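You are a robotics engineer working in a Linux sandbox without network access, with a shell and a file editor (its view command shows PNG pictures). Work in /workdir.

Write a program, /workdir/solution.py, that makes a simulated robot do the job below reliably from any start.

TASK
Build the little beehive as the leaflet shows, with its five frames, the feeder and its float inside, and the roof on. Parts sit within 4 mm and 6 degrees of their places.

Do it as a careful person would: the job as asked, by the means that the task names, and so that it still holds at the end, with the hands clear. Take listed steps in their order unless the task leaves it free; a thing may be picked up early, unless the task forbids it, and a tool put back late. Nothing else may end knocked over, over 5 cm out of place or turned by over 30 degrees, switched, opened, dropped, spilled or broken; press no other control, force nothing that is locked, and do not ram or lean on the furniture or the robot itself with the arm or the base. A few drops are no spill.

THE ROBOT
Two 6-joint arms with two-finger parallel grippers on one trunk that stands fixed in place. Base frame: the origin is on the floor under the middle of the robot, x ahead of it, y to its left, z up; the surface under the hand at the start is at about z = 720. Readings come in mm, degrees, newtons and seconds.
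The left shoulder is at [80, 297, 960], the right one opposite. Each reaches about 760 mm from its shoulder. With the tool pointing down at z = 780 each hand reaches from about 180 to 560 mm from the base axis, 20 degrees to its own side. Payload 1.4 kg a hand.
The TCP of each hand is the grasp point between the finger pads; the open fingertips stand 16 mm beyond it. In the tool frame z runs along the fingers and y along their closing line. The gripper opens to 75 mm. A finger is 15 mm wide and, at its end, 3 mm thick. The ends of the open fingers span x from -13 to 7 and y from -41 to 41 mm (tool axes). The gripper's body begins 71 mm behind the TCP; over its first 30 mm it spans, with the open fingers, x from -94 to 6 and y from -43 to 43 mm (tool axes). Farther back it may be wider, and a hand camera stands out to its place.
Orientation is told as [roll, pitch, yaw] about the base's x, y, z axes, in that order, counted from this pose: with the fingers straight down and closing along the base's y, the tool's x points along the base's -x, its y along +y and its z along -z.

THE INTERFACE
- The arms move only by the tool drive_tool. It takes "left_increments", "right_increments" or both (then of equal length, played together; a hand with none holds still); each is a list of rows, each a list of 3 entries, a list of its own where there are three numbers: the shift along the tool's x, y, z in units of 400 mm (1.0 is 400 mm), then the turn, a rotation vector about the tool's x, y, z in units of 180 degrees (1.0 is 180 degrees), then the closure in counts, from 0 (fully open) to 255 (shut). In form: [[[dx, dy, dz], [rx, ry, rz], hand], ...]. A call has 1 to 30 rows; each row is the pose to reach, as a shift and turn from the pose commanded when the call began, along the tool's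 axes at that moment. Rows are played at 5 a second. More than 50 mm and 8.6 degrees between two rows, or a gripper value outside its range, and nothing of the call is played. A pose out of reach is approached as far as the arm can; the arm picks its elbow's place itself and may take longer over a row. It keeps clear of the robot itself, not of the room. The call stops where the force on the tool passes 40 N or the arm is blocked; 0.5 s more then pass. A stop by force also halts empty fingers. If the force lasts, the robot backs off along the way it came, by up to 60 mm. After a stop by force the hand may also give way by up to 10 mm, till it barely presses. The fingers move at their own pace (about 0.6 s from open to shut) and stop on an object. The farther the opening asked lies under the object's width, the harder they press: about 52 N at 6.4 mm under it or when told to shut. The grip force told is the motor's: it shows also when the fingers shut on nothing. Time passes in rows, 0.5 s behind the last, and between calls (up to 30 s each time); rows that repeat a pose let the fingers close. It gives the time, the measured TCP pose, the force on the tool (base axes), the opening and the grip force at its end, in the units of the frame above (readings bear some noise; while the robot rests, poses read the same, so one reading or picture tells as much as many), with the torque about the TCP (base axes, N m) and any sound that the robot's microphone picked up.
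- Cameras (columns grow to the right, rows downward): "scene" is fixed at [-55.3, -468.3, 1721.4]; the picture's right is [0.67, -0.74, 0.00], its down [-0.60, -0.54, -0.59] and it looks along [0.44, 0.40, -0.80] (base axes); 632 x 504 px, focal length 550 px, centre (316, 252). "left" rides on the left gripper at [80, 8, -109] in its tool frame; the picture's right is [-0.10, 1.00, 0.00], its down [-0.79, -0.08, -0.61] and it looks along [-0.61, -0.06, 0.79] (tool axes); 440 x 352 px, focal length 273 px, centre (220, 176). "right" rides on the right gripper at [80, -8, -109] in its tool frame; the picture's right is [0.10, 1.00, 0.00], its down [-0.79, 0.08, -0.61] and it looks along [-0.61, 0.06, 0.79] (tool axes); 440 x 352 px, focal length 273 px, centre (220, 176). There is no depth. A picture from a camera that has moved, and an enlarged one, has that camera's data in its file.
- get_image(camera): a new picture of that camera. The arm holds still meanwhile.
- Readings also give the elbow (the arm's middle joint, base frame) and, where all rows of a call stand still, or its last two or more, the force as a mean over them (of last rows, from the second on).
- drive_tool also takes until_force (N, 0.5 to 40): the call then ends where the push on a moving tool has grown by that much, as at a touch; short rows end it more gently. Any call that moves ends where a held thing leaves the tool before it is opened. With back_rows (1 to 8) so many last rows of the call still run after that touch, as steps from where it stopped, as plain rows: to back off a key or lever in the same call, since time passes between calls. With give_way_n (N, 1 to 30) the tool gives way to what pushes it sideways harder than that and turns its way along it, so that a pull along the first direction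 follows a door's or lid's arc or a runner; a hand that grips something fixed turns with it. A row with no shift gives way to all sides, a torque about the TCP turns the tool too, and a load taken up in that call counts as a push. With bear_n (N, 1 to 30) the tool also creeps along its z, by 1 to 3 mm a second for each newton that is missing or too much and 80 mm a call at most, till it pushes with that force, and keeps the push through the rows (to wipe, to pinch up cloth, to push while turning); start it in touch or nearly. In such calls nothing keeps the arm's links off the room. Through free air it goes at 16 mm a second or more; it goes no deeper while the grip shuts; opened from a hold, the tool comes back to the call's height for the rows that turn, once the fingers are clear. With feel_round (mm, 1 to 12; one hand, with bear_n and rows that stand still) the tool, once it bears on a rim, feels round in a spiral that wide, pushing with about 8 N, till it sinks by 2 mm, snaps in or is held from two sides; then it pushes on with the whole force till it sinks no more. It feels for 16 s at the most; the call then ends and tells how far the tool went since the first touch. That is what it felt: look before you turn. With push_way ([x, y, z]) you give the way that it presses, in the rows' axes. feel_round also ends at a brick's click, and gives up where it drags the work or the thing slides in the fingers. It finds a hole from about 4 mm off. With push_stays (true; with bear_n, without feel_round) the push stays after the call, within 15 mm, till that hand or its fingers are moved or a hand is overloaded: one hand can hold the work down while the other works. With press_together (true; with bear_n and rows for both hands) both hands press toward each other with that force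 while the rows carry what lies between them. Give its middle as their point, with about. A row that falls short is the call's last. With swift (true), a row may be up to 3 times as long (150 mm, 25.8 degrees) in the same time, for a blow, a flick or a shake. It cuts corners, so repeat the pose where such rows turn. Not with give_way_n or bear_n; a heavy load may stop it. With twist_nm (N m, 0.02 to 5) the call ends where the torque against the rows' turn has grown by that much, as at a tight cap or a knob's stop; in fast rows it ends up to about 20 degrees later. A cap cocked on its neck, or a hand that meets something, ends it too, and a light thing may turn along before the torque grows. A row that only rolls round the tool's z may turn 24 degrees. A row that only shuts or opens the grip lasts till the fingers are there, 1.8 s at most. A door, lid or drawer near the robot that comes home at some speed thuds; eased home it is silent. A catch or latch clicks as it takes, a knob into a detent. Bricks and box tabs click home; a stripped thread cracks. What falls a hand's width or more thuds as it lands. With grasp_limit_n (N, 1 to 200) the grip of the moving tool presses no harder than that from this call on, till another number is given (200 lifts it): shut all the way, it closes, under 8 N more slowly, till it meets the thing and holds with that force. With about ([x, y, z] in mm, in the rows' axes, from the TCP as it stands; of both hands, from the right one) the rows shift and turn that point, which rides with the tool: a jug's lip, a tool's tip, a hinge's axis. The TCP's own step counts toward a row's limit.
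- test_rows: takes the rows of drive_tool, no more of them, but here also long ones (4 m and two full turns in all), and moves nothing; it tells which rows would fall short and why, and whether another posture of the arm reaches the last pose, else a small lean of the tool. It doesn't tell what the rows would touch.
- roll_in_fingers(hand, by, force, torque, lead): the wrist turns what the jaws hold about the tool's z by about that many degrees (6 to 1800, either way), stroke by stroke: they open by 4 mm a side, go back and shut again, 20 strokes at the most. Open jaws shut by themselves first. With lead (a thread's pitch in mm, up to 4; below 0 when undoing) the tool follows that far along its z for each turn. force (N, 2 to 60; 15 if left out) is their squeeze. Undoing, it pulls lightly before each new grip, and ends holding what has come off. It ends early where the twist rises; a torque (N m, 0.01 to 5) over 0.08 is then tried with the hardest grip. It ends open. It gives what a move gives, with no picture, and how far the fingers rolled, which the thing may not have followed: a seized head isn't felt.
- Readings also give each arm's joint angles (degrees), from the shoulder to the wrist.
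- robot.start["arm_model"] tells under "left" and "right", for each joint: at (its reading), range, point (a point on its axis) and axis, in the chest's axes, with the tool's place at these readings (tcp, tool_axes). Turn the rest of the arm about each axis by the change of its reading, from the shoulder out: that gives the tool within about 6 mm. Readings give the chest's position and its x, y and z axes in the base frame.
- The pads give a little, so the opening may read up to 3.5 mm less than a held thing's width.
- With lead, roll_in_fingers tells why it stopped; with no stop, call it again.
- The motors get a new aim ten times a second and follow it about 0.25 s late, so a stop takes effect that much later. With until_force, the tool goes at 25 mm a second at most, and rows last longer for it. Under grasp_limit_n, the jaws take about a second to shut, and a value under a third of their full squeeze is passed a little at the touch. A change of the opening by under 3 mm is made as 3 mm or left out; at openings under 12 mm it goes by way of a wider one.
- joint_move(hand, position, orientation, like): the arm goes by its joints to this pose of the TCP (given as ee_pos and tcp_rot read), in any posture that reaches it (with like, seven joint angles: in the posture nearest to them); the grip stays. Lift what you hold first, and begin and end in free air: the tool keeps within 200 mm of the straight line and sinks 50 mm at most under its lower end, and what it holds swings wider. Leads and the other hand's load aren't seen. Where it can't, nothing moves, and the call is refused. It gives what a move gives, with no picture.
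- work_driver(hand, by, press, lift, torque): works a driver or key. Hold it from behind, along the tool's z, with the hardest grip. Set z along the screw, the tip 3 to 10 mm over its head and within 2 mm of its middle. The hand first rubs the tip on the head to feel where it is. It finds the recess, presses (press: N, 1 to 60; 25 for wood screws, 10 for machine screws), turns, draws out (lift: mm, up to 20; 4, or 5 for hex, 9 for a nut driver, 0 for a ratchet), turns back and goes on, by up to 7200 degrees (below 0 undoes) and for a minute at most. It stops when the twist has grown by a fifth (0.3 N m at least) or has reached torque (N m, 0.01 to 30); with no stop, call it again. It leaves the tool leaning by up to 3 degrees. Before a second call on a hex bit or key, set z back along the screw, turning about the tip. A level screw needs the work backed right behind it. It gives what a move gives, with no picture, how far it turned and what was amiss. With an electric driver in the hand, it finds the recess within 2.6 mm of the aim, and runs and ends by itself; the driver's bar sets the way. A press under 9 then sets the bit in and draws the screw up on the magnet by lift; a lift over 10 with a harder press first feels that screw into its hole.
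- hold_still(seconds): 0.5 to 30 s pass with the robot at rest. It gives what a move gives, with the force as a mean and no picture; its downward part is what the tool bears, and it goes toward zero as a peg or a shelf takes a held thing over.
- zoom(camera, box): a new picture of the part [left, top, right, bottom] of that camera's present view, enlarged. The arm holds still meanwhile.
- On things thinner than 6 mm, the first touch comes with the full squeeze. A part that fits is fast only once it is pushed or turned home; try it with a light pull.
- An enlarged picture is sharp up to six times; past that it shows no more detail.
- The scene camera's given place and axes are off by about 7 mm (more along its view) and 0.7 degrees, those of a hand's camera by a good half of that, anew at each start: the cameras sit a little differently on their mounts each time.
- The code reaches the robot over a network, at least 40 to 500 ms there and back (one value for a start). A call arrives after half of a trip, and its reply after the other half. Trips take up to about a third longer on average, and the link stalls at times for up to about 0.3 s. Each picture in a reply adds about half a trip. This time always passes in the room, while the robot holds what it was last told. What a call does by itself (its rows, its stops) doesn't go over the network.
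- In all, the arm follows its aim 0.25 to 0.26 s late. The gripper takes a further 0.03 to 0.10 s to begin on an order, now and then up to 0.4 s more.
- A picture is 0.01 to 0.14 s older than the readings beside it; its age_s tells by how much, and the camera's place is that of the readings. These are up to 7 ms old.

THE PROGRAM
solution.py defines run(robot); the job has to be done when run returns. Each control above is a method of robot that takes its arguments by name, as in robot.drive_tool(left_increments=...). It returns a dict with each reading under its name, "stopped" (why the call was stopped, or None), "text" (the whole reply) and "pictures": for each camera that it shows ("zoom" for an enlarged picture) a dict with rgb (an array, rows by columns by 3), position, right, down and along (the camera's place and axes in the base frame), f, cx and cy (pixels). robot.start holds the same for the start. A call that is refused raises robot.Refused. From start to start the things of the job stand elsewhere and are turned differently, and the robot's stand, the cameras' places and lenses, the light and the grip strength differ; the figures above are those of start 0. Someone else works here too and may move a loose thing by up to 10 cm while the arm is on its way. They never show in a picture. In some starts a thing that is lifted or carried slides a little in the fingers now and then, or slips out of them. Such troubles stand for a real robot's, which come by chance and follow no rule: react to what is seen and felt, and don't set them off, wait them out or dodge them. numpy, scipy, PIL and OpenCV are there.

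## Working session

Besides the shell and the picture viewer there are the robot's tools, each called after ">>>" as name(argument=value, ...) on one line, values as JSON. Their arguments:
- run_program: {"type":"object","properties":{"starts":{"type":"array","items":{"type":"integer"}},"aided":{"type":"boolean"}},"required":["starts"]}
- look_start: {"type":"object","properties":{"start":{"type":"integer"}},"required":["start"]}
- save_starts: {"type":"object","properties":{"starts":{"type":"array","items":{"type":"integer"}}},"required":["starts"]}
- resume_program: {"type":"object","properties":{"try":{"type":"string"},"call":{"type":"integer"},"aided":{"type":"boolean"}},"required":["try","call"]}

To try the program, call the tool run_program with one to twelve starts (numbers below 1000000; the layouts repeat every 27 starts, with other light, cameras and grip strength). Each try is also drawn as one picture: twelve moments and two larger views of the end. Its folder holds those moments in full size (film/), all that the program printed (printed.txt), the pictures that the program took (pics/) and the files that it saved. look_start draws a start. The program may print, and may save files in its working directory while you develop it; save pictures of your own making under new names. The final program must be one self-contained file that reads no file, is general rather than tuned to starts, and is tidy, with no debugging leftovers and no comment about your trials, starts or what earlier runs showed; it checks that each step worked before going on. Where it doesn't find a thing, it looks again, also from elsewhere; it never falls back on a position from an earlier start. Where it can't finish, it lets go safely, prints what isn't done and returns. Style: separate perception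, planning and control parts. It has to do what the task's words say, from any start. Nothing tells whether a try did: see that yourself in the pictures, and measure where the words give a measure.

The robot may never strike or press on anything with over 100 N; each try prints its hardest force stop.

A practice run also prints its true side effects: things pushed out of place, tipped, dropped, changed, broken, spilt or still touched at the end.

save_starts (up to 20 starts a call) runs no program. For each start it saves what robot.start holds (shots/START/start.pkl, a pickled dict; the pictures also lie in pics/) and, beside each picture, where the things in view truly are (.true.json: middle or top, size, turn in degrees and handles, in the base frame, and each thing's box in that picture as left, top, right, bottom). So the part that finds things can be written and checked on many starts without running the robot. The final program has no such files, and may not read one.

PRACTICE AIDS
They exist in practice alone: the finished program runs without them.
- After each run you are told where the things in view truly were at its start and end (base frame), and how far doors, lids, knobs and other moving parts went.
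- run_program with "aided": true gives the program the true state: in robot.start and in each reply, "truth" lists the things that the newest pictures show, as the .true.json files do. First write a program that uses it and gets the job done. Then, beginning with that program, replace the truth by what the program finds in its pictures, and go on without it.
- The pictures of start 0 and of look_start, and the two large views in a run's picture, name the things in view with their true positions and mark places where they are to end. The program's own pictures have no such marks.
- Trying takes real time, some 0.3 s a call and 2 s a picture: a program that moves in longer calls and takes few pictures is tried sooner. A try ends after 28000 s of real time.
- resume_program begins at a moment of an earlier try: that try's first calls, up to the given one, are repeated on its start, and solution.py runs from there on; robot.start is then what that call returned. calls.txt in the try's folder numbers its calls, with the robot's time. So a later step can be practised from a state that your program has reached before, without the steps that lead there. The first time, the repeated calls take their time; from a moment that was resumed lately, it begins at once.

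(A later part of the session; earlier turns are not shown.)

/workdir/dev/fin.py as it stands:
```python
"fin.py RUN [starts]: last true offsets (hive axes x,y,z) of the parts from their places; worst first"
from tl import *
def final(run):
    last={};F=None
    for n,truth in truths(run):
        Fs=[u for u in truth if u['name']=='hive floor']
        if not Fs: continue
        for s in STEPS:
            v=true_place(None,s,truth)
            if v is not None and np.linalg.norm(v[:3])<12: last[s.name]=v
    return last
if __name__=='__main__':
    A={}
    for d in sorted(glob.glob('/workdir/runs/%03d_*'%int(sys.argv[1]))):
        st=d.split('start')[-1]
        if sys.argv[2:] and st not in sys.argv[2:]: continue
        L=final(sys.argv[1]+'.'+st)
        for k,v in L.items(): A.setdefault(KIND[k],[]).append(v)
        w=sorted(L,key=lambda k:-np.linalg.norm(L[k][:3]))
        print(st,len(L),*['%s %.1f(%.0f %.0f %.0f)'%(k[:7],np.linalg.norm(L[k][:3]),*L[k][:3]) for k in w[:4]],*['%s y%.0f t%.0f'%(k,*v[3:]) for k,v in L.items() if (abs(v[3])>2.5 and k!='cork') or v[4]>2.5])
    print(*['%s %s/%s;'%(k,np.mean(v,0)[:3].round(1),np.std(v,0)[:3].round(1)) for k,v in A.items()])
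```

```bash
cd /workdir; ls; ls runs | tail -15; wc -l src/*.py
```

```text
bak
dev
pics
runs
shots
solution.py
src
start0
tools_montage.py
v
044_start147
044_start148
045_start148
046_start162
046_start163
046_start164
046_start165
046_start166
046_start167
046_start168
046_start169
046_start170
046_start172
046_start173
046_start175
   159 src/m1_base.py
   197 src/m2_shapes.py
   246 src/m3_belief.py
   263 src/m4_track.py
   260 src/m5_search.py
   190 src/m6_plan.py
   190 src/m7_steps.py
   204 src/m8_site.py
   163 src/m9_hand.py
   119 src/ma_scout.py
   296 src/mb_handle.py
   350 src/mc_build.py
  2637 total
```

```bash
cd /workdir/dev; OMP_NUM_THREADS=1 python3 fin.py 46 2>&1 | tail -40
```

```text
162 15 feeder 2.2(-0 -2 0) frame 4 2.2(-1 2 0) frame 1 2.0(-0 2 0) runner  2.0(-2 0 0)
163 17 cork 2.0(-1 -2 0) roof 2.0(-1 -2 0) float 1.9(-1 -2 -0) runner  1.9(-2 -1 0)
164 15 runner  2.5(-2 -1 0) end wal 2.1(-0 -2 -0) back wa 2.0(-2 -1 -0) frame 3 1.8(-1 1 0)
165 16 entranc 1.7(1 1 0) frame 1 1.4(-1 1 0) frame 5 1.2(-1 1 0) frame 2 1.2(0 1 0)
166 15 frame 5 2.0(-0 -2 0) back wa 1.9(2 -1 -0) runner  1.7(1 -1 0) frame 2 1.6(2 -0 0) runner 1 y0 t3
167 16 cork 11.5(-4 -5 10) frame 1 2.9(2 -2 0) runner  2.4(2 -1 0) frame 2 2.3(2 -1 0) cork y-45 t89
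168 14 runner  1.8(-1 -2 0) frame 3 1.4(-1 1 0) feeder 1.3(-0 -1 0) frame 2 1.2(0 -1 0) runner 1 y0 t3
169 15 frame 1 2.2(-0 -2 0) frame 3 2.0(-1 -1 0) frame 2 1.9(-1 -2 0) runner  1.6(-1 -1 0)
170 17 back wa 2.3(2 -0 -0) end wal 2.0(-0 2 -0) frame 1 1.8(1 2 0) crown b 1.7(2 0 0)
172 14 end wal 2.4(-1 2 -0) feeder 2.4(-1 -2 0) float 2.1(-2 0 -0) frame 2 1.8(-1 -1 0)
173 15 end wal 2.1(1 2 -0) runner  2.0(2 -1 0) back wa 1.4(1 -0 -0) frame 4 1.4(0 1 0) runner 1 y0 t3
175 17 runner  2.5(2 -1 0) roof 1.8(-1 1 0) back wa 1.7(1 -1 -0) frame 2 1.5(1 1 0)
end wall [ 0.   0.4 -0.2]/[0.4 1.1 0. ]; back wall [ 0.2 -0.6 -0.2]/[1.4 0.3 0. ]; front wall [ 0.1  0.3 -0.2]/[0.8 0.2 0. ]; entrance block [0.1 0.9 0.3]/[0.5 0.3 0. ]; runner [ 0.  -0.4  0.1]/[1.2 0.6 0. ]; frame [-0.1 -0.1  0.3]/[1. 1. 0.]; feeder [-0.2 -0.5  0.2]/[0.9 1.  0. ]; float [-0.3 -0.5 -0. ]/[0.9 0.7 0. ]; crown board [-0.   0.1  0.3]/[0.8 0.7 0. ]; cork [-0.9 -1.7  2.3]/[1.6 1.8 3.6]; roof [-0.9 -0.3  0.5]/[0.5 1.1 0. ];
```

```bash
cd /workdir; cat src/mc_build.py
```

```text
from mb_handle import *

# ======================================================================================
# Control 4: the job
# ======================================================================================


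class Builder:
    def __init__(self, robot):
        self.belief = Belief(robot.start)
        self.eyes = Eyes(robot, self.belief)
        self.hands = {side: Hand(robot, self.belief, side) for side in SIDES}
        self.scout = Scout(self.belief, self.eyes, self.hands)
        self.handler = Handler(self.belief, self.eyes, self.scout)
        self.things, self.floor = self.belief.things, self.belief.things["floor"]
        self.placed = {}  # for each part in the hive: its place, the way round that it was set in
        self.homes = {}  # for each part taken: its parent and local pose when it last stood outside the hive
        self.failed = []  # the transfers that came to nothing in this step
        self.shunned = {step.name: [] for step in STEPS}

    # ---- setting a part in

    def target(self, step, pose):
        """Where a pose of the plan (hive axes) truly lies, given how the guides of this step sit in the hive."""
        if not step.guides:
            return self.floor.pose @ pose
        plans = np.array([self.placed[name] for name in step.guides])
        actual = [inv(self.floor.pose) @ self.things[name].pose @ inv(plan) for name, plan in zip(step.guides, plans)]
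        if len(actual) == 1:
            guided = actual[0] @ pose
        else:
            lugs = np.array([[pose[0, 3], plan[1, 3], pose[2, 3]] for plan in plans])
            back, front = (moved(T, lug) - lug for T, lug in zip(actual, lugs))
            skew = np.arctan2(front[0] - back[0], lugs[0, 1] - lugs[1, 1]) / DEG
            guided = shift(*(back + front) * (0.5, 0, 0.5)) @ pose @ turn("z", skew)
        return self.floor.pose @ shift(*np.clip((pose - guided)[:2, 3], -step.leeway, step.leeway)) @ guided

    def offset(self, step):
        """How far (mm, degrees) a part is from its place."""
        thing = self.things[step.name]
        if step.name not in self.placed or thing.lost or self.floor not in thing.line:
            return np.inf, np.inf
        place, middle = self.floor.pose @ self.placed[step.name], shift(*thing.shape.middle)
        if step.name == "cork":
            return gap(place @ middle, thing.pose @ middle)[0], np.arccos(min(thing.pose[2, 2], 1)) / DEG
        distance, angle = gap(place @ middle, thing.pose @ middle)
        return distance, angle - 4 * (KIND[step.name] == "runner")  # a runner that leans is righted before the frames go in

    def unsettle(self, share):
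        """The parts in the hive may have shifted by this share of their play, and the long walls with all that hangs between them."""
        parts = [self.things[name] for name in self.placed if self.floor in self.things[name].line]
        for part in parts:
            self.belief.loosen(part, share * spread(*PLAY[KIND[part.name]]))
        sliding = [part for part in parts if KIND[part.name] in ("back wall", "front wall", "frame", "feeder")]
        self.belief.loosen_alike(sliding, share * self.floor.pose[:3, 0])

    def plan(self, step):
        thing = self.things[step.name]
        spins = step.spins
        if self.floor in thing.line:
            spins = np.array([min(spins, key=lambda spin: gap(self.floor.pose @ step.entry @ spin, thing.pose)[1])])
        plan = plan_transfer(self.belief, thing, step.grips, self.floor.pose @ step.entry @ spins, np.zeros(len(spins)), step.stroke, self.failed)
        return plan, plan and spins[plan.target]

    def take(self, thing, plan, stage=None):
        """Has the other hand make way, and takes a thing as planned."""
        way = plan.way[::max(1, len(plan.way) // 8)] + plan.way[-1:]
        keep_off = [part for tool in way for part in arm_shapes(plan.side, tool, 40) + [(thing.shape, tool @ inv(plan.held))]]
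        self.handler.clear_for(plan.side, keep_off, stage)
        if self.floor not in thing.line:
            self.homes[thing] = thing.parent, thing.local
        self.failed.append(plan)
        self.handler.take(self.hands[plan.side], thing, plan)
        if stage is not None and self.handler.watcher is None:
            self.handler.clear_for(plan.side, keep_off, stage)

    def right_block(self, hand):
        """Pushes the top of the leaning block toward the wall with the shut fingertips, so that it drops home."""
        tips = inv(self.floor.pose) @ hand.pose @ shift(0, 0, 16)

        def at(y, z):
            return self.floor.pose @ shift(-tips[0, 3], y - tips[1, 3], z - tips[2, 3]) @ tips @ shift(0, 0, -16)

        hand.grip(0)
        hand.move((at(-115, 62), hand.SLOW))
        hand.learn(0.7)
        hand.move((at(-115, 60), hand.SLOW), (at(-113, 42), hand.SLOW), (at(-99, 42), hand.CREEP), (at(-108, 44), hand.CREEP),
                  (at(-112, 85), hand.SLOW), jolt=0.1)

    def leans(self, step, cameras, in_doubt):
        """Whether pictures show a runner leaning away from its wall, as far as its slot lets it."""
        runner = self.things[step.name]
        upright = inv(runner.parent.pose) @ self.target(step, self.placed[step.name])
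        upright[0, 3] = runner.local[0, 3]
        leaning = upright @ turn("x", 5.5 * np.sign(step.place[1, 3] * self.placed[step.name][1, 1]))
        guesses = [(runner.parent, pose, spread(*PLAY["runner"])) for pose in (upright, leaning)[::-1 if in_doubt else 1]]
        self.eyes.choose([self.eyes.take(camera, surrounds(runner, 35)) for camera in cameras], runner, guesses)
        log("lean", step.name, "%.1f" % gap(upright, runner.local)[1])
        return gap(upright, runner.local)[1] > 2.8

    def right_runner(self, step):
        """Pushes a leaning runner upright with the shut fingertips."""
        runner, cameras = self.things[step.name], (*SIDES, "scene")
        for attempt in range(3):
            if not self.leans(step, cameras, in_doubt=attempt == 0):
                return
            options = [(cost - ease(slack), side, grip) for side, *free in grasps_at_hand(self.belief, runner, BESIDE_RUNNER)
                       for grip, slack, cost in zip(*free)]
            if not options:
                return
            _, side, grip = min(options)
            hand, tool, cameras = self.hands[side], BESIDE_RUNNER.held[grip], (side, "scene")
            self.handler.clear_for(side, ())
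            self.handler.reach(hand, runner, tool, BESIDE_RUNNER)
            pushed = self.target(step, self.placed[step.name]) @ shift(0, -np.sign(tool[1, 3]) * RUNNER_GAP, 0) @ tool
            hand.move((pushed, (1.5, 1.5)), (pushed, hand.CREEP), (lifted(runner.pose @ tool, 3), hand.CREEP), (lifted(pushed, HOVER), hand.SLOW))

    def creep(self, step):
        """How far a step's guides have crept along the hive."""
        return np.mean([(inv(self.floor.pose) @ self.things[name].pose)[0, 3] for name in step.guides])

    def centre_runners(self, hand, step, berth):
        """Draws the runners, and the long walls with them, back to the hive's middle by the held part that hangs in them."""
        way = -np.sign(self.creep(step))
        for _ in range(4):
            raised = lifted(berth.entry(), 2.5) @ inv(hand.load.local)
            hand.move((shift(*(way - self.creep(step)) * self.floor.pose[:3, 0]) @ raised, hand.CREEP), jolt=0.1)
            hand.learn(0.7)
            self.unsettle(0.7)
            self.handler.look(hand, berth, 0.1)
            log("crept", "%.1f" % self.creep(step), tw(inv(self.floor.pose @ step.place) @ hand.load.pose))
            if way * self.creep(step) > -0.7:
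                break
        self.handler.align(hand, berth, 1, 1.2)
        self.handler.seat(hand, berth)

    def check_place(self, hand, step, released):
        """Looks whether a part has come to rest in its seat, or where it was let go (hive axes)."""
        thing, play = self.things[step.name], spread(*PLAY[KIND[step.name]])
        parent = self.things[step.guides[0]] if len(step.guides) == 1 and step.name != "roof" else self.floor
        seat = self.target(step, self.placed[step.name])
        seat = seat @ step_within(twist_of(inv(seat) @ self.floor.pose @ released), play)
        self.eyes.loosen(self.floor, 0.1)
        self.unsettle(0.4)
        self.handler.refind(hand, thing, [(parent, inv(parent.pose) @ seat, play), (self.floor, released, spread(2, 3))], step.name == "float")
        log("placed", tw(inv(self.floor.pose @ self.placed[step.name]) @ thing.pose))

    def install(self, step):
        thing = self.things[step.name]
        plan, spin = self.plan(step)
        if plan is None:
            self.shunned[step.name].append(self.floor.pose)
            raise NoWay(f"no way to bring the {step.name} to its place")
        self.unsettle(0.4)
        log("plan", step.name, plan.side, plan.grip)
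        hand = self.hands[plan.side]
        berth = Berth(self.floor, lambda: self.target(step, step.entry) @ spin, step.stroke, step.rims, step.entry is step.place)
        moments = [lifted(berth.entry(), rim) for rim, _ in step.rims[:1]] + [berth.entry()]
        self.take(thing, plan, Stage(self.belief, plan.side, thing, plan.held, moments, step.grips.width))
        self.handler.set_down(hand, berth)
        if len(step.guides) == 2 and abs(self.creep(step)) > 1.4:
            self.centre_runners(hand, step, berth)
        if KIND[step.name] == "runner":
            self.handler.let_go(hand, self.floor, 11, shift(*-4.5 * np.sign(step.place[1, 3]) * self.floor.pose[:3, 1]))
        else:
            self.handler.let_go(hand, self.floor, 5 if step.name in ("entrance block", "float") else 10)
        self.placed[step.name], released = step.place @ spin, thing.local
        if step.name != "entrance block":
            return self.check_place(hand, step, released)
        for _ in range(3):
            self.right_block(hand)
            self.check_place(hand, step, released)
            if not 4 < self.offset(step)[1] < 35:
                return

    # ---- making room

    def is_easy(self, step, slack=6):
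        plan = self.plan(step)[0]
        return plan is not None and self.belief.arms[plan.side].slack(np.array(plan.way[-2:])).min() > slack

    def would_be_easy(self, step, spot, site):
        """Whether a step would be easy with its part lying near this spot and the hive at this site."""
        thing, results = self.things[step.name], []
        before = thing.local, self.floor.local
        for error in (-4, 4):
            thing.local, self.floor.local = spot @ shift(0, error), site
            results.append(all(results) and self.is_easy(step))
        thing.local, self.floor.local = before
        return all(results)

    def set_aside(self, step, path):
        """Takes a part out of the hive's path, if possible to a spot from which its step will be easy."""
        thing, grips = self.things[step.name], ROUGH_GRIPS[step.name]
        spots, costs, handy = spots_aside(self.belief, step, path)
        suits = functools.cache(lambda k: handy[k] and self.would_be_easy(step, spots[k], path[-1]))
        transfer = functools.partial(plan_transfer, self.belief, thing, grips, spots, costs, HOVER, self.failed)
        plan = transfer(suits) or transfer()
        if plan is None:
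            self.shunned[step.name].append(self.floor.pose)
            raise NoWay(f"no way to set the {step.name} aside")
        log("aside", step.name, plan.side, plan.grip, spots[plan.target][:2, 3])
        self.take(thing, plan)
        self.handler.set_on_bench(self.hands[plan.side], spots[plan.target], grips.opening - grips.width)
        self.failed.pop()

    def slide(self, step, path):
        """Slides the hive along a path to a step's site, with a new grip wherever the arm's reach ends."""
        while len(path) > 1:
            plan = plan_slide(self.belief, path)
            if plan is None:
                self.shunned[step.name].append(path[-1])
                raise NoWay("no way to slide the hive")
            side, handle, grips, grasp, reach = plan
            hand = self.hands[side]
            self.handler.clear_for(side, ())
            self.handler.grasp(hand, handle, inv(handle.pose) @ self.floor.pose @ grasp, grips)
            grasp = inv(self.floor.pose) @ hand.pose
            through = hand.drag([T @ grasp for a, b in itertools.pairwise(path[:reach]) for T in between(a, b, 10, 5.5)])
            self.handler.stand(self.floor, hand.pose @ inv(grasp), 0.6)
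            self.unsettle(1.0)
            hand.grip(grips.opening)
            hand.rise(HOVER)
            self.handler.sight(hand, self.floor)
            log("slid", handle.name, tw(inv(path[reach - 1]) @ self.floor.pose))
            if not through:
                raise Jammed("the hive has caught on something")
            path = path[reach - 1:]

    def prepare(self, steps):
        """Moves the hive and small parts as needed for the first of these steps and those after it."""
        if steps[0].name in (STEPS[0].name, "crown board") or not self.is_easy(steps[0]):
            path, aside = Sites(self.belief, self.shunned).choose(steps)
            log("site", len(path), np.r_[path[-1][:2, 3], yaw_of(path[-1])], [a.name for a in aside])
            for step in steps:
                if self.things[step.name] in aside:
                    self.set_aside(step, path)
            self.slide(steps[0], path)
            for slack in (6, 0):  # one hand may have to pass the part on to the other
                if steps[0].name in ROUGH_GRIPS and not self.is_easy(steps[0], slack):
                    self.set_aside(steps[0], self.floor.pose[None])

    # ---- when something goes wrong

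    def put_back(self, hand):
        """Returns the load to its rack, or to where it lay on the bench."""
        rack, local = self.homes[hand.load]
        if rack is None:
            return self.handler.set_on_bench(hand, local, 14)
        slot, depth = shift(0, local[1, 3], RACK_SEAT) @ turn("z", 180 * (local[0, 0] < 0)), rack.shape.bounds[1, 2] - RACK_SEAT
        self.handler.set_down(hand, Berth(rack, lambda: rack.pose @ slot, depth + 16, [(depth, 1)]))
        self.handler.let_go(hand, rack, 10)

    def find_dropped(self, hand):
        """Looks for the load that has slipped out: in its place or caught above it, back in its rack, or on the bench below."""
        thing, hand.load = hand.load, None
        step, (rack, local) = STEP[thing.name], self.homes[thing]
        self.belief.attach(thing, None)
        hand.rise(20)
        spin = min(step.spins, key=lambda spin: gap(self.floor.pose @ step.place @ spin, thing.pose)[1])
        away = np.linalg.norm((thing.pose - self.floor.pose @ step.place)[:2, 3])
        guesses, dark = [], thing.name == "float" and away < 8
        if away < 130:
            self.placed[step.name] = step.place @ spin
            stops = [step.place] + [lifted(step.entry, rim) for rim, _ in step.rims or [(3, 0)]]
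            guesses += [(self.floor, stop @ spin, spread(3, 3)) for stop in stops]
        if rack is not None:
            guesses += [(rack, local @ shift(0, 0, abs(tilt)) @ turn("y", tilt), spread(3, 3)) for tilt in (0, 6, -6)]
        elif not dark:
            guesses += [(None, on_table(*thing.pose[:2, 3], yaw_of(thing.pose)), self.eyes.NUDGE + self.eyes.LEVEL)]
        self.belief.put(thing, *guesses[0])
        self.handler.refind(hand, thing, guesses, dark)
        log("NOTE refound", thing.name, thing.parent and thing.parent.name, tw(thing.local))

    def recover(self):
        """Leaves both hands empty and clear, and every part found."""
        for hand in self.hands.values():
            if hand.load is None and hand.pose[2, 3] < TABLE + POST_TOP + 20:
                if hand.closure == 255 and hand.opening > 2:
                    hand.grip(hand.opening + 10)
                hand.rise(HOVER)
                hand.learn(1.0)
            if hand.load is not None and not hand.has_dropped:
                with contextlib.suppress(Dropped):
                    self.put_back(hand)
            if hand.load is not None:
                self.find_dropped(hand)
        missing = [self.things[name] for name in LOOSE if self.things[name].lost]
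        if missing:
            self.scout.locate(missing)

    # ---- the steps in their order

    def do(self, step):
        """Sets a part in, again and again if need be, till it is seen to sit in its place."""
        self.failed, troubled = [], False
        for attempt in range(9):
            try:
                if troubled:
                    self.recover()
                troubled, (distance, angle) = False, self.offset(step)
                if distance < (step.within if attempt < 3 else 3.8) and angle < 4.8:
                    return
                if attempt == 8 or (distance < 6 and self.plan(step)[0] is None):
                    break
                if self.floor not in self.things[step.name].line:
                    self.prepare([later for later in STEPS[STEPS.index(step):] if self.floor not in self.things[later.name].line])
                if step.name == "frame 1":
                    for name in step.guides:
                        self.right_runner(STEP[name])
                self.install(step)
                self.failed.clear()
            except Lost:
                raise
            except Trouble as trouble:
                print(trouble)
                if isinstance(trouble, (Moved, Dropped, Blocked)):
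                    del self.failed[-1:]
                self.scout.elbow_room += 20 * isinstance(trouble, Blocked)
                troubled = True
        distance, angle = self.offset(step)
        if distance > 6 or angle > 9:
            raise Trouble(f"the {step.name} isn't in its place")
        print(f"the {step.name} stays {distance:.1f} mm and {angle:.1f} degrees from its place")

    def build(self):
        self.scout.survey()
        for step in ORDER:
            self.do(step)

    def leave(self):
        """Leaves both hands empty and clear of the work, as far as that can be done."""
        for side, hand in self.hands.items():
            try:
                if hand.load is not None:
                    self.handler.lay_down(hand)
                hand.rise(HOVER)
                self.scout.park(side)
            except Trouble as trouble:
                print(trouble)


def run(robot):
    builder = Builder(robot)
    try:
        builder.build()
        print("the hive is built; mm from their places:", ", ".join(f"{step.name}: {builder.offset(step)[0]:.1f}" for step in STEPS))
    except (Trouble, robot.Refused, np.linalg.LinAlgError) as trouble:
        print(f"giving up, {trouble}; not done:", ", ".join(step.name for step in STEPS if builder.offset(step)[0] > 4))
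    builder.leave()
```

```bash
cd /workdir; cat src/mb_handle.py
```

```text
from ma_scout import *

# ======================================================================================
# Control 3: handling a part. One hand works while the other one's camera watches.
# ======================================================================================


class Moved(Trouble):
    """A thing isn't where it was when the plan was made."""


class Jammed(Trouble):
    """The load has caught on something."""


class Berth:
    """Where a load is let go. Entry gives that pose as the belief now has it; base is the thing that takes the load.

    Stroke and rims are as in a step. A load that doesn't rest there goes the last of its way by itself.
    """

    def __init__(self, base, entry, stroke, rims=(), rests=True):
        self.base, self.entry, self.stroke, self.rims, self.rests = base, entry, stroke, rims, rests

    def above(self, height):
        return self.entry() @ shift(0, 0, height)

    def heights(self, thing):
        """How far the thing's corners are above where they will be at the entry."""
        return (thing.corners - moved(self.entry(), thing.shape.corners))[:, 2]


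def surrounds(thing, margin):
    """Points that enclose a thing with a margin."""
    return np.concatenate([thing.corners + margin * np.array(way) for way in ((1, 1, 0), (-1, -1, 0), (1, -1, -1), (-1, 1, 0))])


class Handler:
    def __init__(self, belief, eyes, scout):
        self.belief, self.eyes, self.scout = belief, eyes, scout
        self.watcher = None

    # ---- looking

    def pictures(self, hand, thing, thorough=False):
        """Pictures of a thing from the working hand and from aside."""
        cameras = [self.watcher] * bool(self.watcher) + ["scene"] * (thorough or thing.name in SMALL or not self.watcher)
        return [self.eyes.take(hand.side)] + [self.eyes.take(camera, surrounds(thing, 35)) for camera in cameras]

    def look(self, hand, berth, unrest=0.0, thorough=False):
        """Looks at the load and its berth, each of which may have moved by this share of a slip or a nudge."""
        shaky = [thing for thing in (hand.load, berth.base) if thing is not None and thing.name not in RACKS]
        for thing in shaky:
            self.eyes.loosen(thing, unrest)
        return self.eyes.explain(self.pictures(hand, hand.load, thorough), shaky)

    def seek(self, hand, root, picture):
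        """Finds a thing that has been moved on the bench."""
        log("NOTE seek", root.name)
        self.belief.lose(root)
        if not self.eyes.find(picture, root):
            self.watcher = None
            hand.rise(120)
            self.scout.locate([root])

    def shows_or_seek(self, hand, root, picture):
        """Seeks a loose thing that is missing in a picture; tells whether the picture says anything of it."""
        fit = self.eyes.explain([picture], [root])
        if fit.denies(self.belief.family(root)):
            self.seek(hand, root, picture)
        return fit.seen(self.belief.family(root))[1] >= 10

    def sight(self, hand, thing):
        """Makes sure that a thing is still where it was, by the other cameras if it is hidden from the hand's own."""
        root, before, tool, other = thing.line[-1], thing.pose, hand.pose, other_side(hand.side)
        if root.name in RACKS:
            self.eyes.look(hand.side)
            return
        self.eyes.loosen(root, 0.25)
        if not (self.shows_or_seek(hand, root, self.eyes.take(hand.side))
                or self.shows_or_seek(hand, root, self.eyes.take("scene", surrounds(root, 110)))):
            log("NOTE hidden", root.name)
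            if self.scout.turn_to(other, root.middle, 380, 35):
                self.shows_or_seek(hand, root, self.eyes.take(other))
            self.clear_for(hand.side, ())
        if (np.array(gap(before, thing.pose)) > (15, 8)).any():
            raise Moved(f"the {root.name} has been moved")
        if gap(tool, hand.pose)[0] > 15:
            raise Trouble(f"the {root.name} didn't show where the {hand.side} hand was to take it")

    # ---- sharing the room

    def clear_for(self, side, keep_off, stage=None):
        """Gets the other hand out of the way of these shapes, to watch the stage if there is one."""
        other, self.watcher = other_side(side), None
        for last_try in (False, True):
            try:
                if stage is None:
                    self.scout.park(other)
                elif self.scout.watch(other, stage, keep_off):
                    self.watcher = other
                return
            except NoWay:
                if last_try:
                    raise
                self.scout.park(side)

    def travel(self, hand, goal):
        """Goes by a clear way; the other hand leaves if it is what bars the way."""
        try:
            hand.travel(goal)
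        except NoWay:
            self.clear_for(hand.side, ())
            hand.travel(goal)

    # ---- taking

    def reach(self, hand, thing, tool, grips):
        """Brings the open fingers around a thing; the tool's pose is given in the thing's axes."""
        hand.grip(grips.opening)
        self.travel(hand, grips.back(thing.pose @ tool, HOVER))
        self.sight(hand, thing)
        hand.move((grips.back(thing.pose @ tool, 25), hand.SLOW))
        hand.learn(0.6)
        for _ in range(3):
            goal = thing.pose @ tool
            hand.move((grips.back(goal, 7), hand.SLOW), (goal, hand.CREEP))
            off = np.array(gap(hand.pose, goal))
            if (off < (7, 4)).all():
                hand.learn(0.5)
            self.eyes.look(hand.side)
            off = np.array(gap(hand.pose, thing.pose @ tool))
            log("reach", thing.name, tw(inv(thing.pose @ tool) @ hand.pose))
            if (off < (1.7, 1.5)).all():
                return
        if (off > (4.5, 4)).any():
            raise Trouble(f"the {hand.side} hand can't get at the {thing.name}")

    def grasp(self, hand, thing, tool, grips):
        self.reach(hand, thing, tool, grips)
        hand.grip(0)
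        if not -3.6 < hand.opening - grips.width < 2.5:
            hand.grip(grips.opening)
            raise Trouble(f"the fingers didn't shut on the {thing.name}")

    def take(self, hand, thing, plan):
        """Grips a thing and lifts it clear."""
        self.grasp(hand, thing, plan.open, plan.grips)
        self.belief.attach(thing, hand.model)
        hand.load, hand.hold = thing, hand.opening
        pads, skew = plan.held @ shift(0, 0, 10), gap(plan.open, plan.held)[1]
        self.belief.loosen(thing, spread(np.array([0.7, 1.5, 0.7]) + skew / 8, np.array([1, 0.7, 1]) + skew / 4), pads)
        self.belief.observe(thing, hand.model, inv(plan.held), spread((np.inf, 0.3, np.inf), (0.4, np.inf, 0.3)), pads)
        low, high = plan.grips.back(hand.pose, 10), plan.grips.back(hand.pose, HOVER)
        hand.move((low, hand.CREEP), (plan.sidestep @ low, hand.SLOW), (plan.sidestep @ high, hand.SLOW), jolt=0.1)
        self.eyes.look(hand.side, [thing])
        log("in hand", hand.opening, tw(inv(plan.held) @ inv(thing.local)))

    def let_go(self, hand, parent, leeway, aside=np.eye(4)):
        """Opens the fingers by this much and draws them off, stepping aside if one of them has no room to open."""
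        thing, hand.load = hand.load, None
        self.belief.attach(thing, parent)
        start = aside @ hand.pose
        hand.grip(hand.hold + leeway, *zip((start, *way_off(start)), (hand.CREEP, hand.CREEP, hand.SLOW)))
        hand.learn(0.8)

    # ---- setting down

    def align(self, hand, berth, height, tolerance, height_tolerance=2.2):
        """Brings the load straight above its entry, always coming from above so that the joints' friction acts alike."""
        thing = hand.load
        foot = thing.shape.corners[::2] if thing.shape.bounds[1, 2] > 100 else thing.shape.corners
        for share in (0.6, 0.45, 0.35, 0.35, 0.35):
            if not hand.lower(lifted(berth.entry(), height) @ inv(thing.local)):
                raise Jammed(f"the {thing.name} has caught on something")
            hand.learn(share)
            self.look(hand, berth)
            goal = lifted(berth.entry(), height)
            off = moved(thing.pose, foot) - moved(goal, foot)
            log("align", tw(inv(goal) @ thing.pose), "%.2f" % self.belief.doubt(thing, berth.base))
            if np.abs(off[:, :2] @ goal[:2, :2]).max() < tolerance and np.abs(off[:, 2]).max() < height_tolerance:
                return

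    def pass_rim(self, hand, berth, rim, tolerance):
        """Gets the load past a narrow opening: straight if it will go, else by feeling round."""
        thing = hand.load
        for feel in (False, True, True):
            self.align(hand, berth, rim + 3, tolerance)
            hand.move((lifted(berth.entry(), max(rim - 7, -0.5)) @ inv(thing.local), hand.CREEP), jolt=0.1)
            self.look(hand, berth, 0.1)
            log("pushed", tw(inv(berth.entry()) @ thing.pose))
            if feel and berth.heights(thing).max() >= rim - 2.8:
                hand.bear(5, feel=3)
                self.look(hand, berth, 0.1)
                log("felt", tw(inv(berth.entry()) @ thing.pose))
            if berth.heights(thing).max() < rim - 2.8:
                return
        raise Jammed(f"the {thing.name} won't go in")

    def seat(self, hand, berth):
        """Sets the load down on its seat, pressing only if it doesn't get there by itself."""
        thing = hand.load
        if berth.heights(thing).min() > 12:
            self.align(hand, berth, 4, 1.0)
        hand.move((lifted(berth.entry(), -1.5) @ inv(thing.local), hand.CREEP), jolt=0.1)
        for force in (5, 9, 14, 0):
            self.look(hand, berth, 0.1)
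            log("down", tw(inv(berth.entry()) @ thing.pose))
            if berth.heights(thing).mean() < 2:
                return
            if force:
                hand.bear(force, feel=3 if force > 5 else None)
        raise Jammed(f"the {thing.name} won't go home")

    def hover(self, hand, berth):
        """Holds the load still above its entry and makes sure of where both are."""
        thing = hand.load
        for _ in range(3):
            tools = np.array([berth.above(berth.stroke), berth.entry()]) @ inv(thing.local)
            if hand.model.slack(tools).min() < 0:
                raise NoWay(f"the {hand.side} hand can't reach the {thing.name}'s place as it holds it")
            self.travel(hand, tools[0])
            hand.move((tools[0] @ thing.local @ shift(0, 0, -4) @ inv(thing.local), hand.CREEP))
            hand.learn(0.6)
            fit = self.look(hand, berth, 0.25, thorough=True)
            if berth.base is not None and berth.base.name not in RACKS and fit.denies(self.belief.family(berth.base)):
                self.seek(hand, berth.base, fit.pictures[0])
            if gap(thing.pose, berth.above(berth.stroke))[0] < 20:
                return
        raise Trouble(f"the {thing.name}'s place keeps moving")

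    def set_down(self, hand, berth):
        """Brings the load to where it can be let go."""
        thing = hand.load
        for last_try in (False, False, True):
            self.hover(hand, berth)
            try:
                for rim, tolerance in berth.rims:
                    self.pass_rim(hand, berth, rim, tolerance)
                if berth.rests:
                    self.seat(hand, berth)
                elif not berth.rims:
                    self.align(hand, berth, 0, 1.0, 1.6)
                return
            except (Jammed, Blocked) as trouble:
                hand.rise(berth.stroke - berth.heights(thing).mean())
                if isinstance(trouble, Blocked):
                    self.clear_for(hand.side, ())
                if last_try:
                    raise
                print(trouble)

    def stand(self, thing, pose, doubt):
        """The thing stands on the bench at about this pose."""
        self.belief.put(thing, None, on_table(*pose[:2, 3], yaw_of(pose)), doubt * self.eyes.NUDGE + self.eyes.LEVEL)

    def set_on_bench(self, hand, spot, leeway):
        thing = hand.load
        self.travel(hand, lifted(spot, HOVER) @ inv(thing.local))
        self.eyes.look(hand.side, [thing])
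        hand.move((lifted(spot, 6) @ inv(thing.local), hand.SLOW))
        hand.learn(0.7)
        hand.move((lifted(spot, 6) @ inv(thing.local), hand.SLOW), (lifted(spot, -2) @ inv(thing.local), hand.CREEP), jolt=0.1)
        self.let_go(hand, None, leeway)
        self.stand(thing, thing.pose, 0.4)
        self.sight(hand, thing)

    def lay_down(self, hand):
        """Lowers the load onto whatever is under it, and lets it go."""
        hand.move((lifted(hand.pose, TABLE - 3 - hand.load.corners[:, 2].min()), hand.SLOW), until_force=8)
        self.let_go(hand, None, 14)

    # ---- finding a part that has left the fingers

    def refind(self, hand, thing, guesses, dark=False):
        """Finds a part at one of these guesses, looking from elsewhere if need be.

        If the first guess lies in the dark, pictures can't refine it, and it will do that the part shows at none of the others.
        """
        near = guesses[0][1] if guesses[0][0] is None else guesses[0][0].pose @ guesses[0][1]
        middle = moved(near, thing.shape.middle)
        for elevation, aside in ((None, 0), (80, 0), (55, 60), (55, -60)):
            if elevation is not None:
                self.belief.put(thing, *guesses[0])
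                self.clear_for(hand.side, ())
                hand.grip(75)
                self.scout.turn_to(hand.side, middle, 300, elevation, bearing_from(hand.side, middle) + aside)
            shows, nowhere_else = self.eyes.choose(self.pictures(hand, thing, thorough=True), thing, guesses)
            if dark and (gap(thing.pose, near)[0] < 12 if shows else nowhere_else and elevation is not None):
                return self.belief.put(thing, *guesses[0])
            if shows:
                return
        self.belief.lose(thing)
        if thing.name not in LOOSE:
            raise Lost(f"can't find the {thing.name}")
        self.scout.locate([thing])
```

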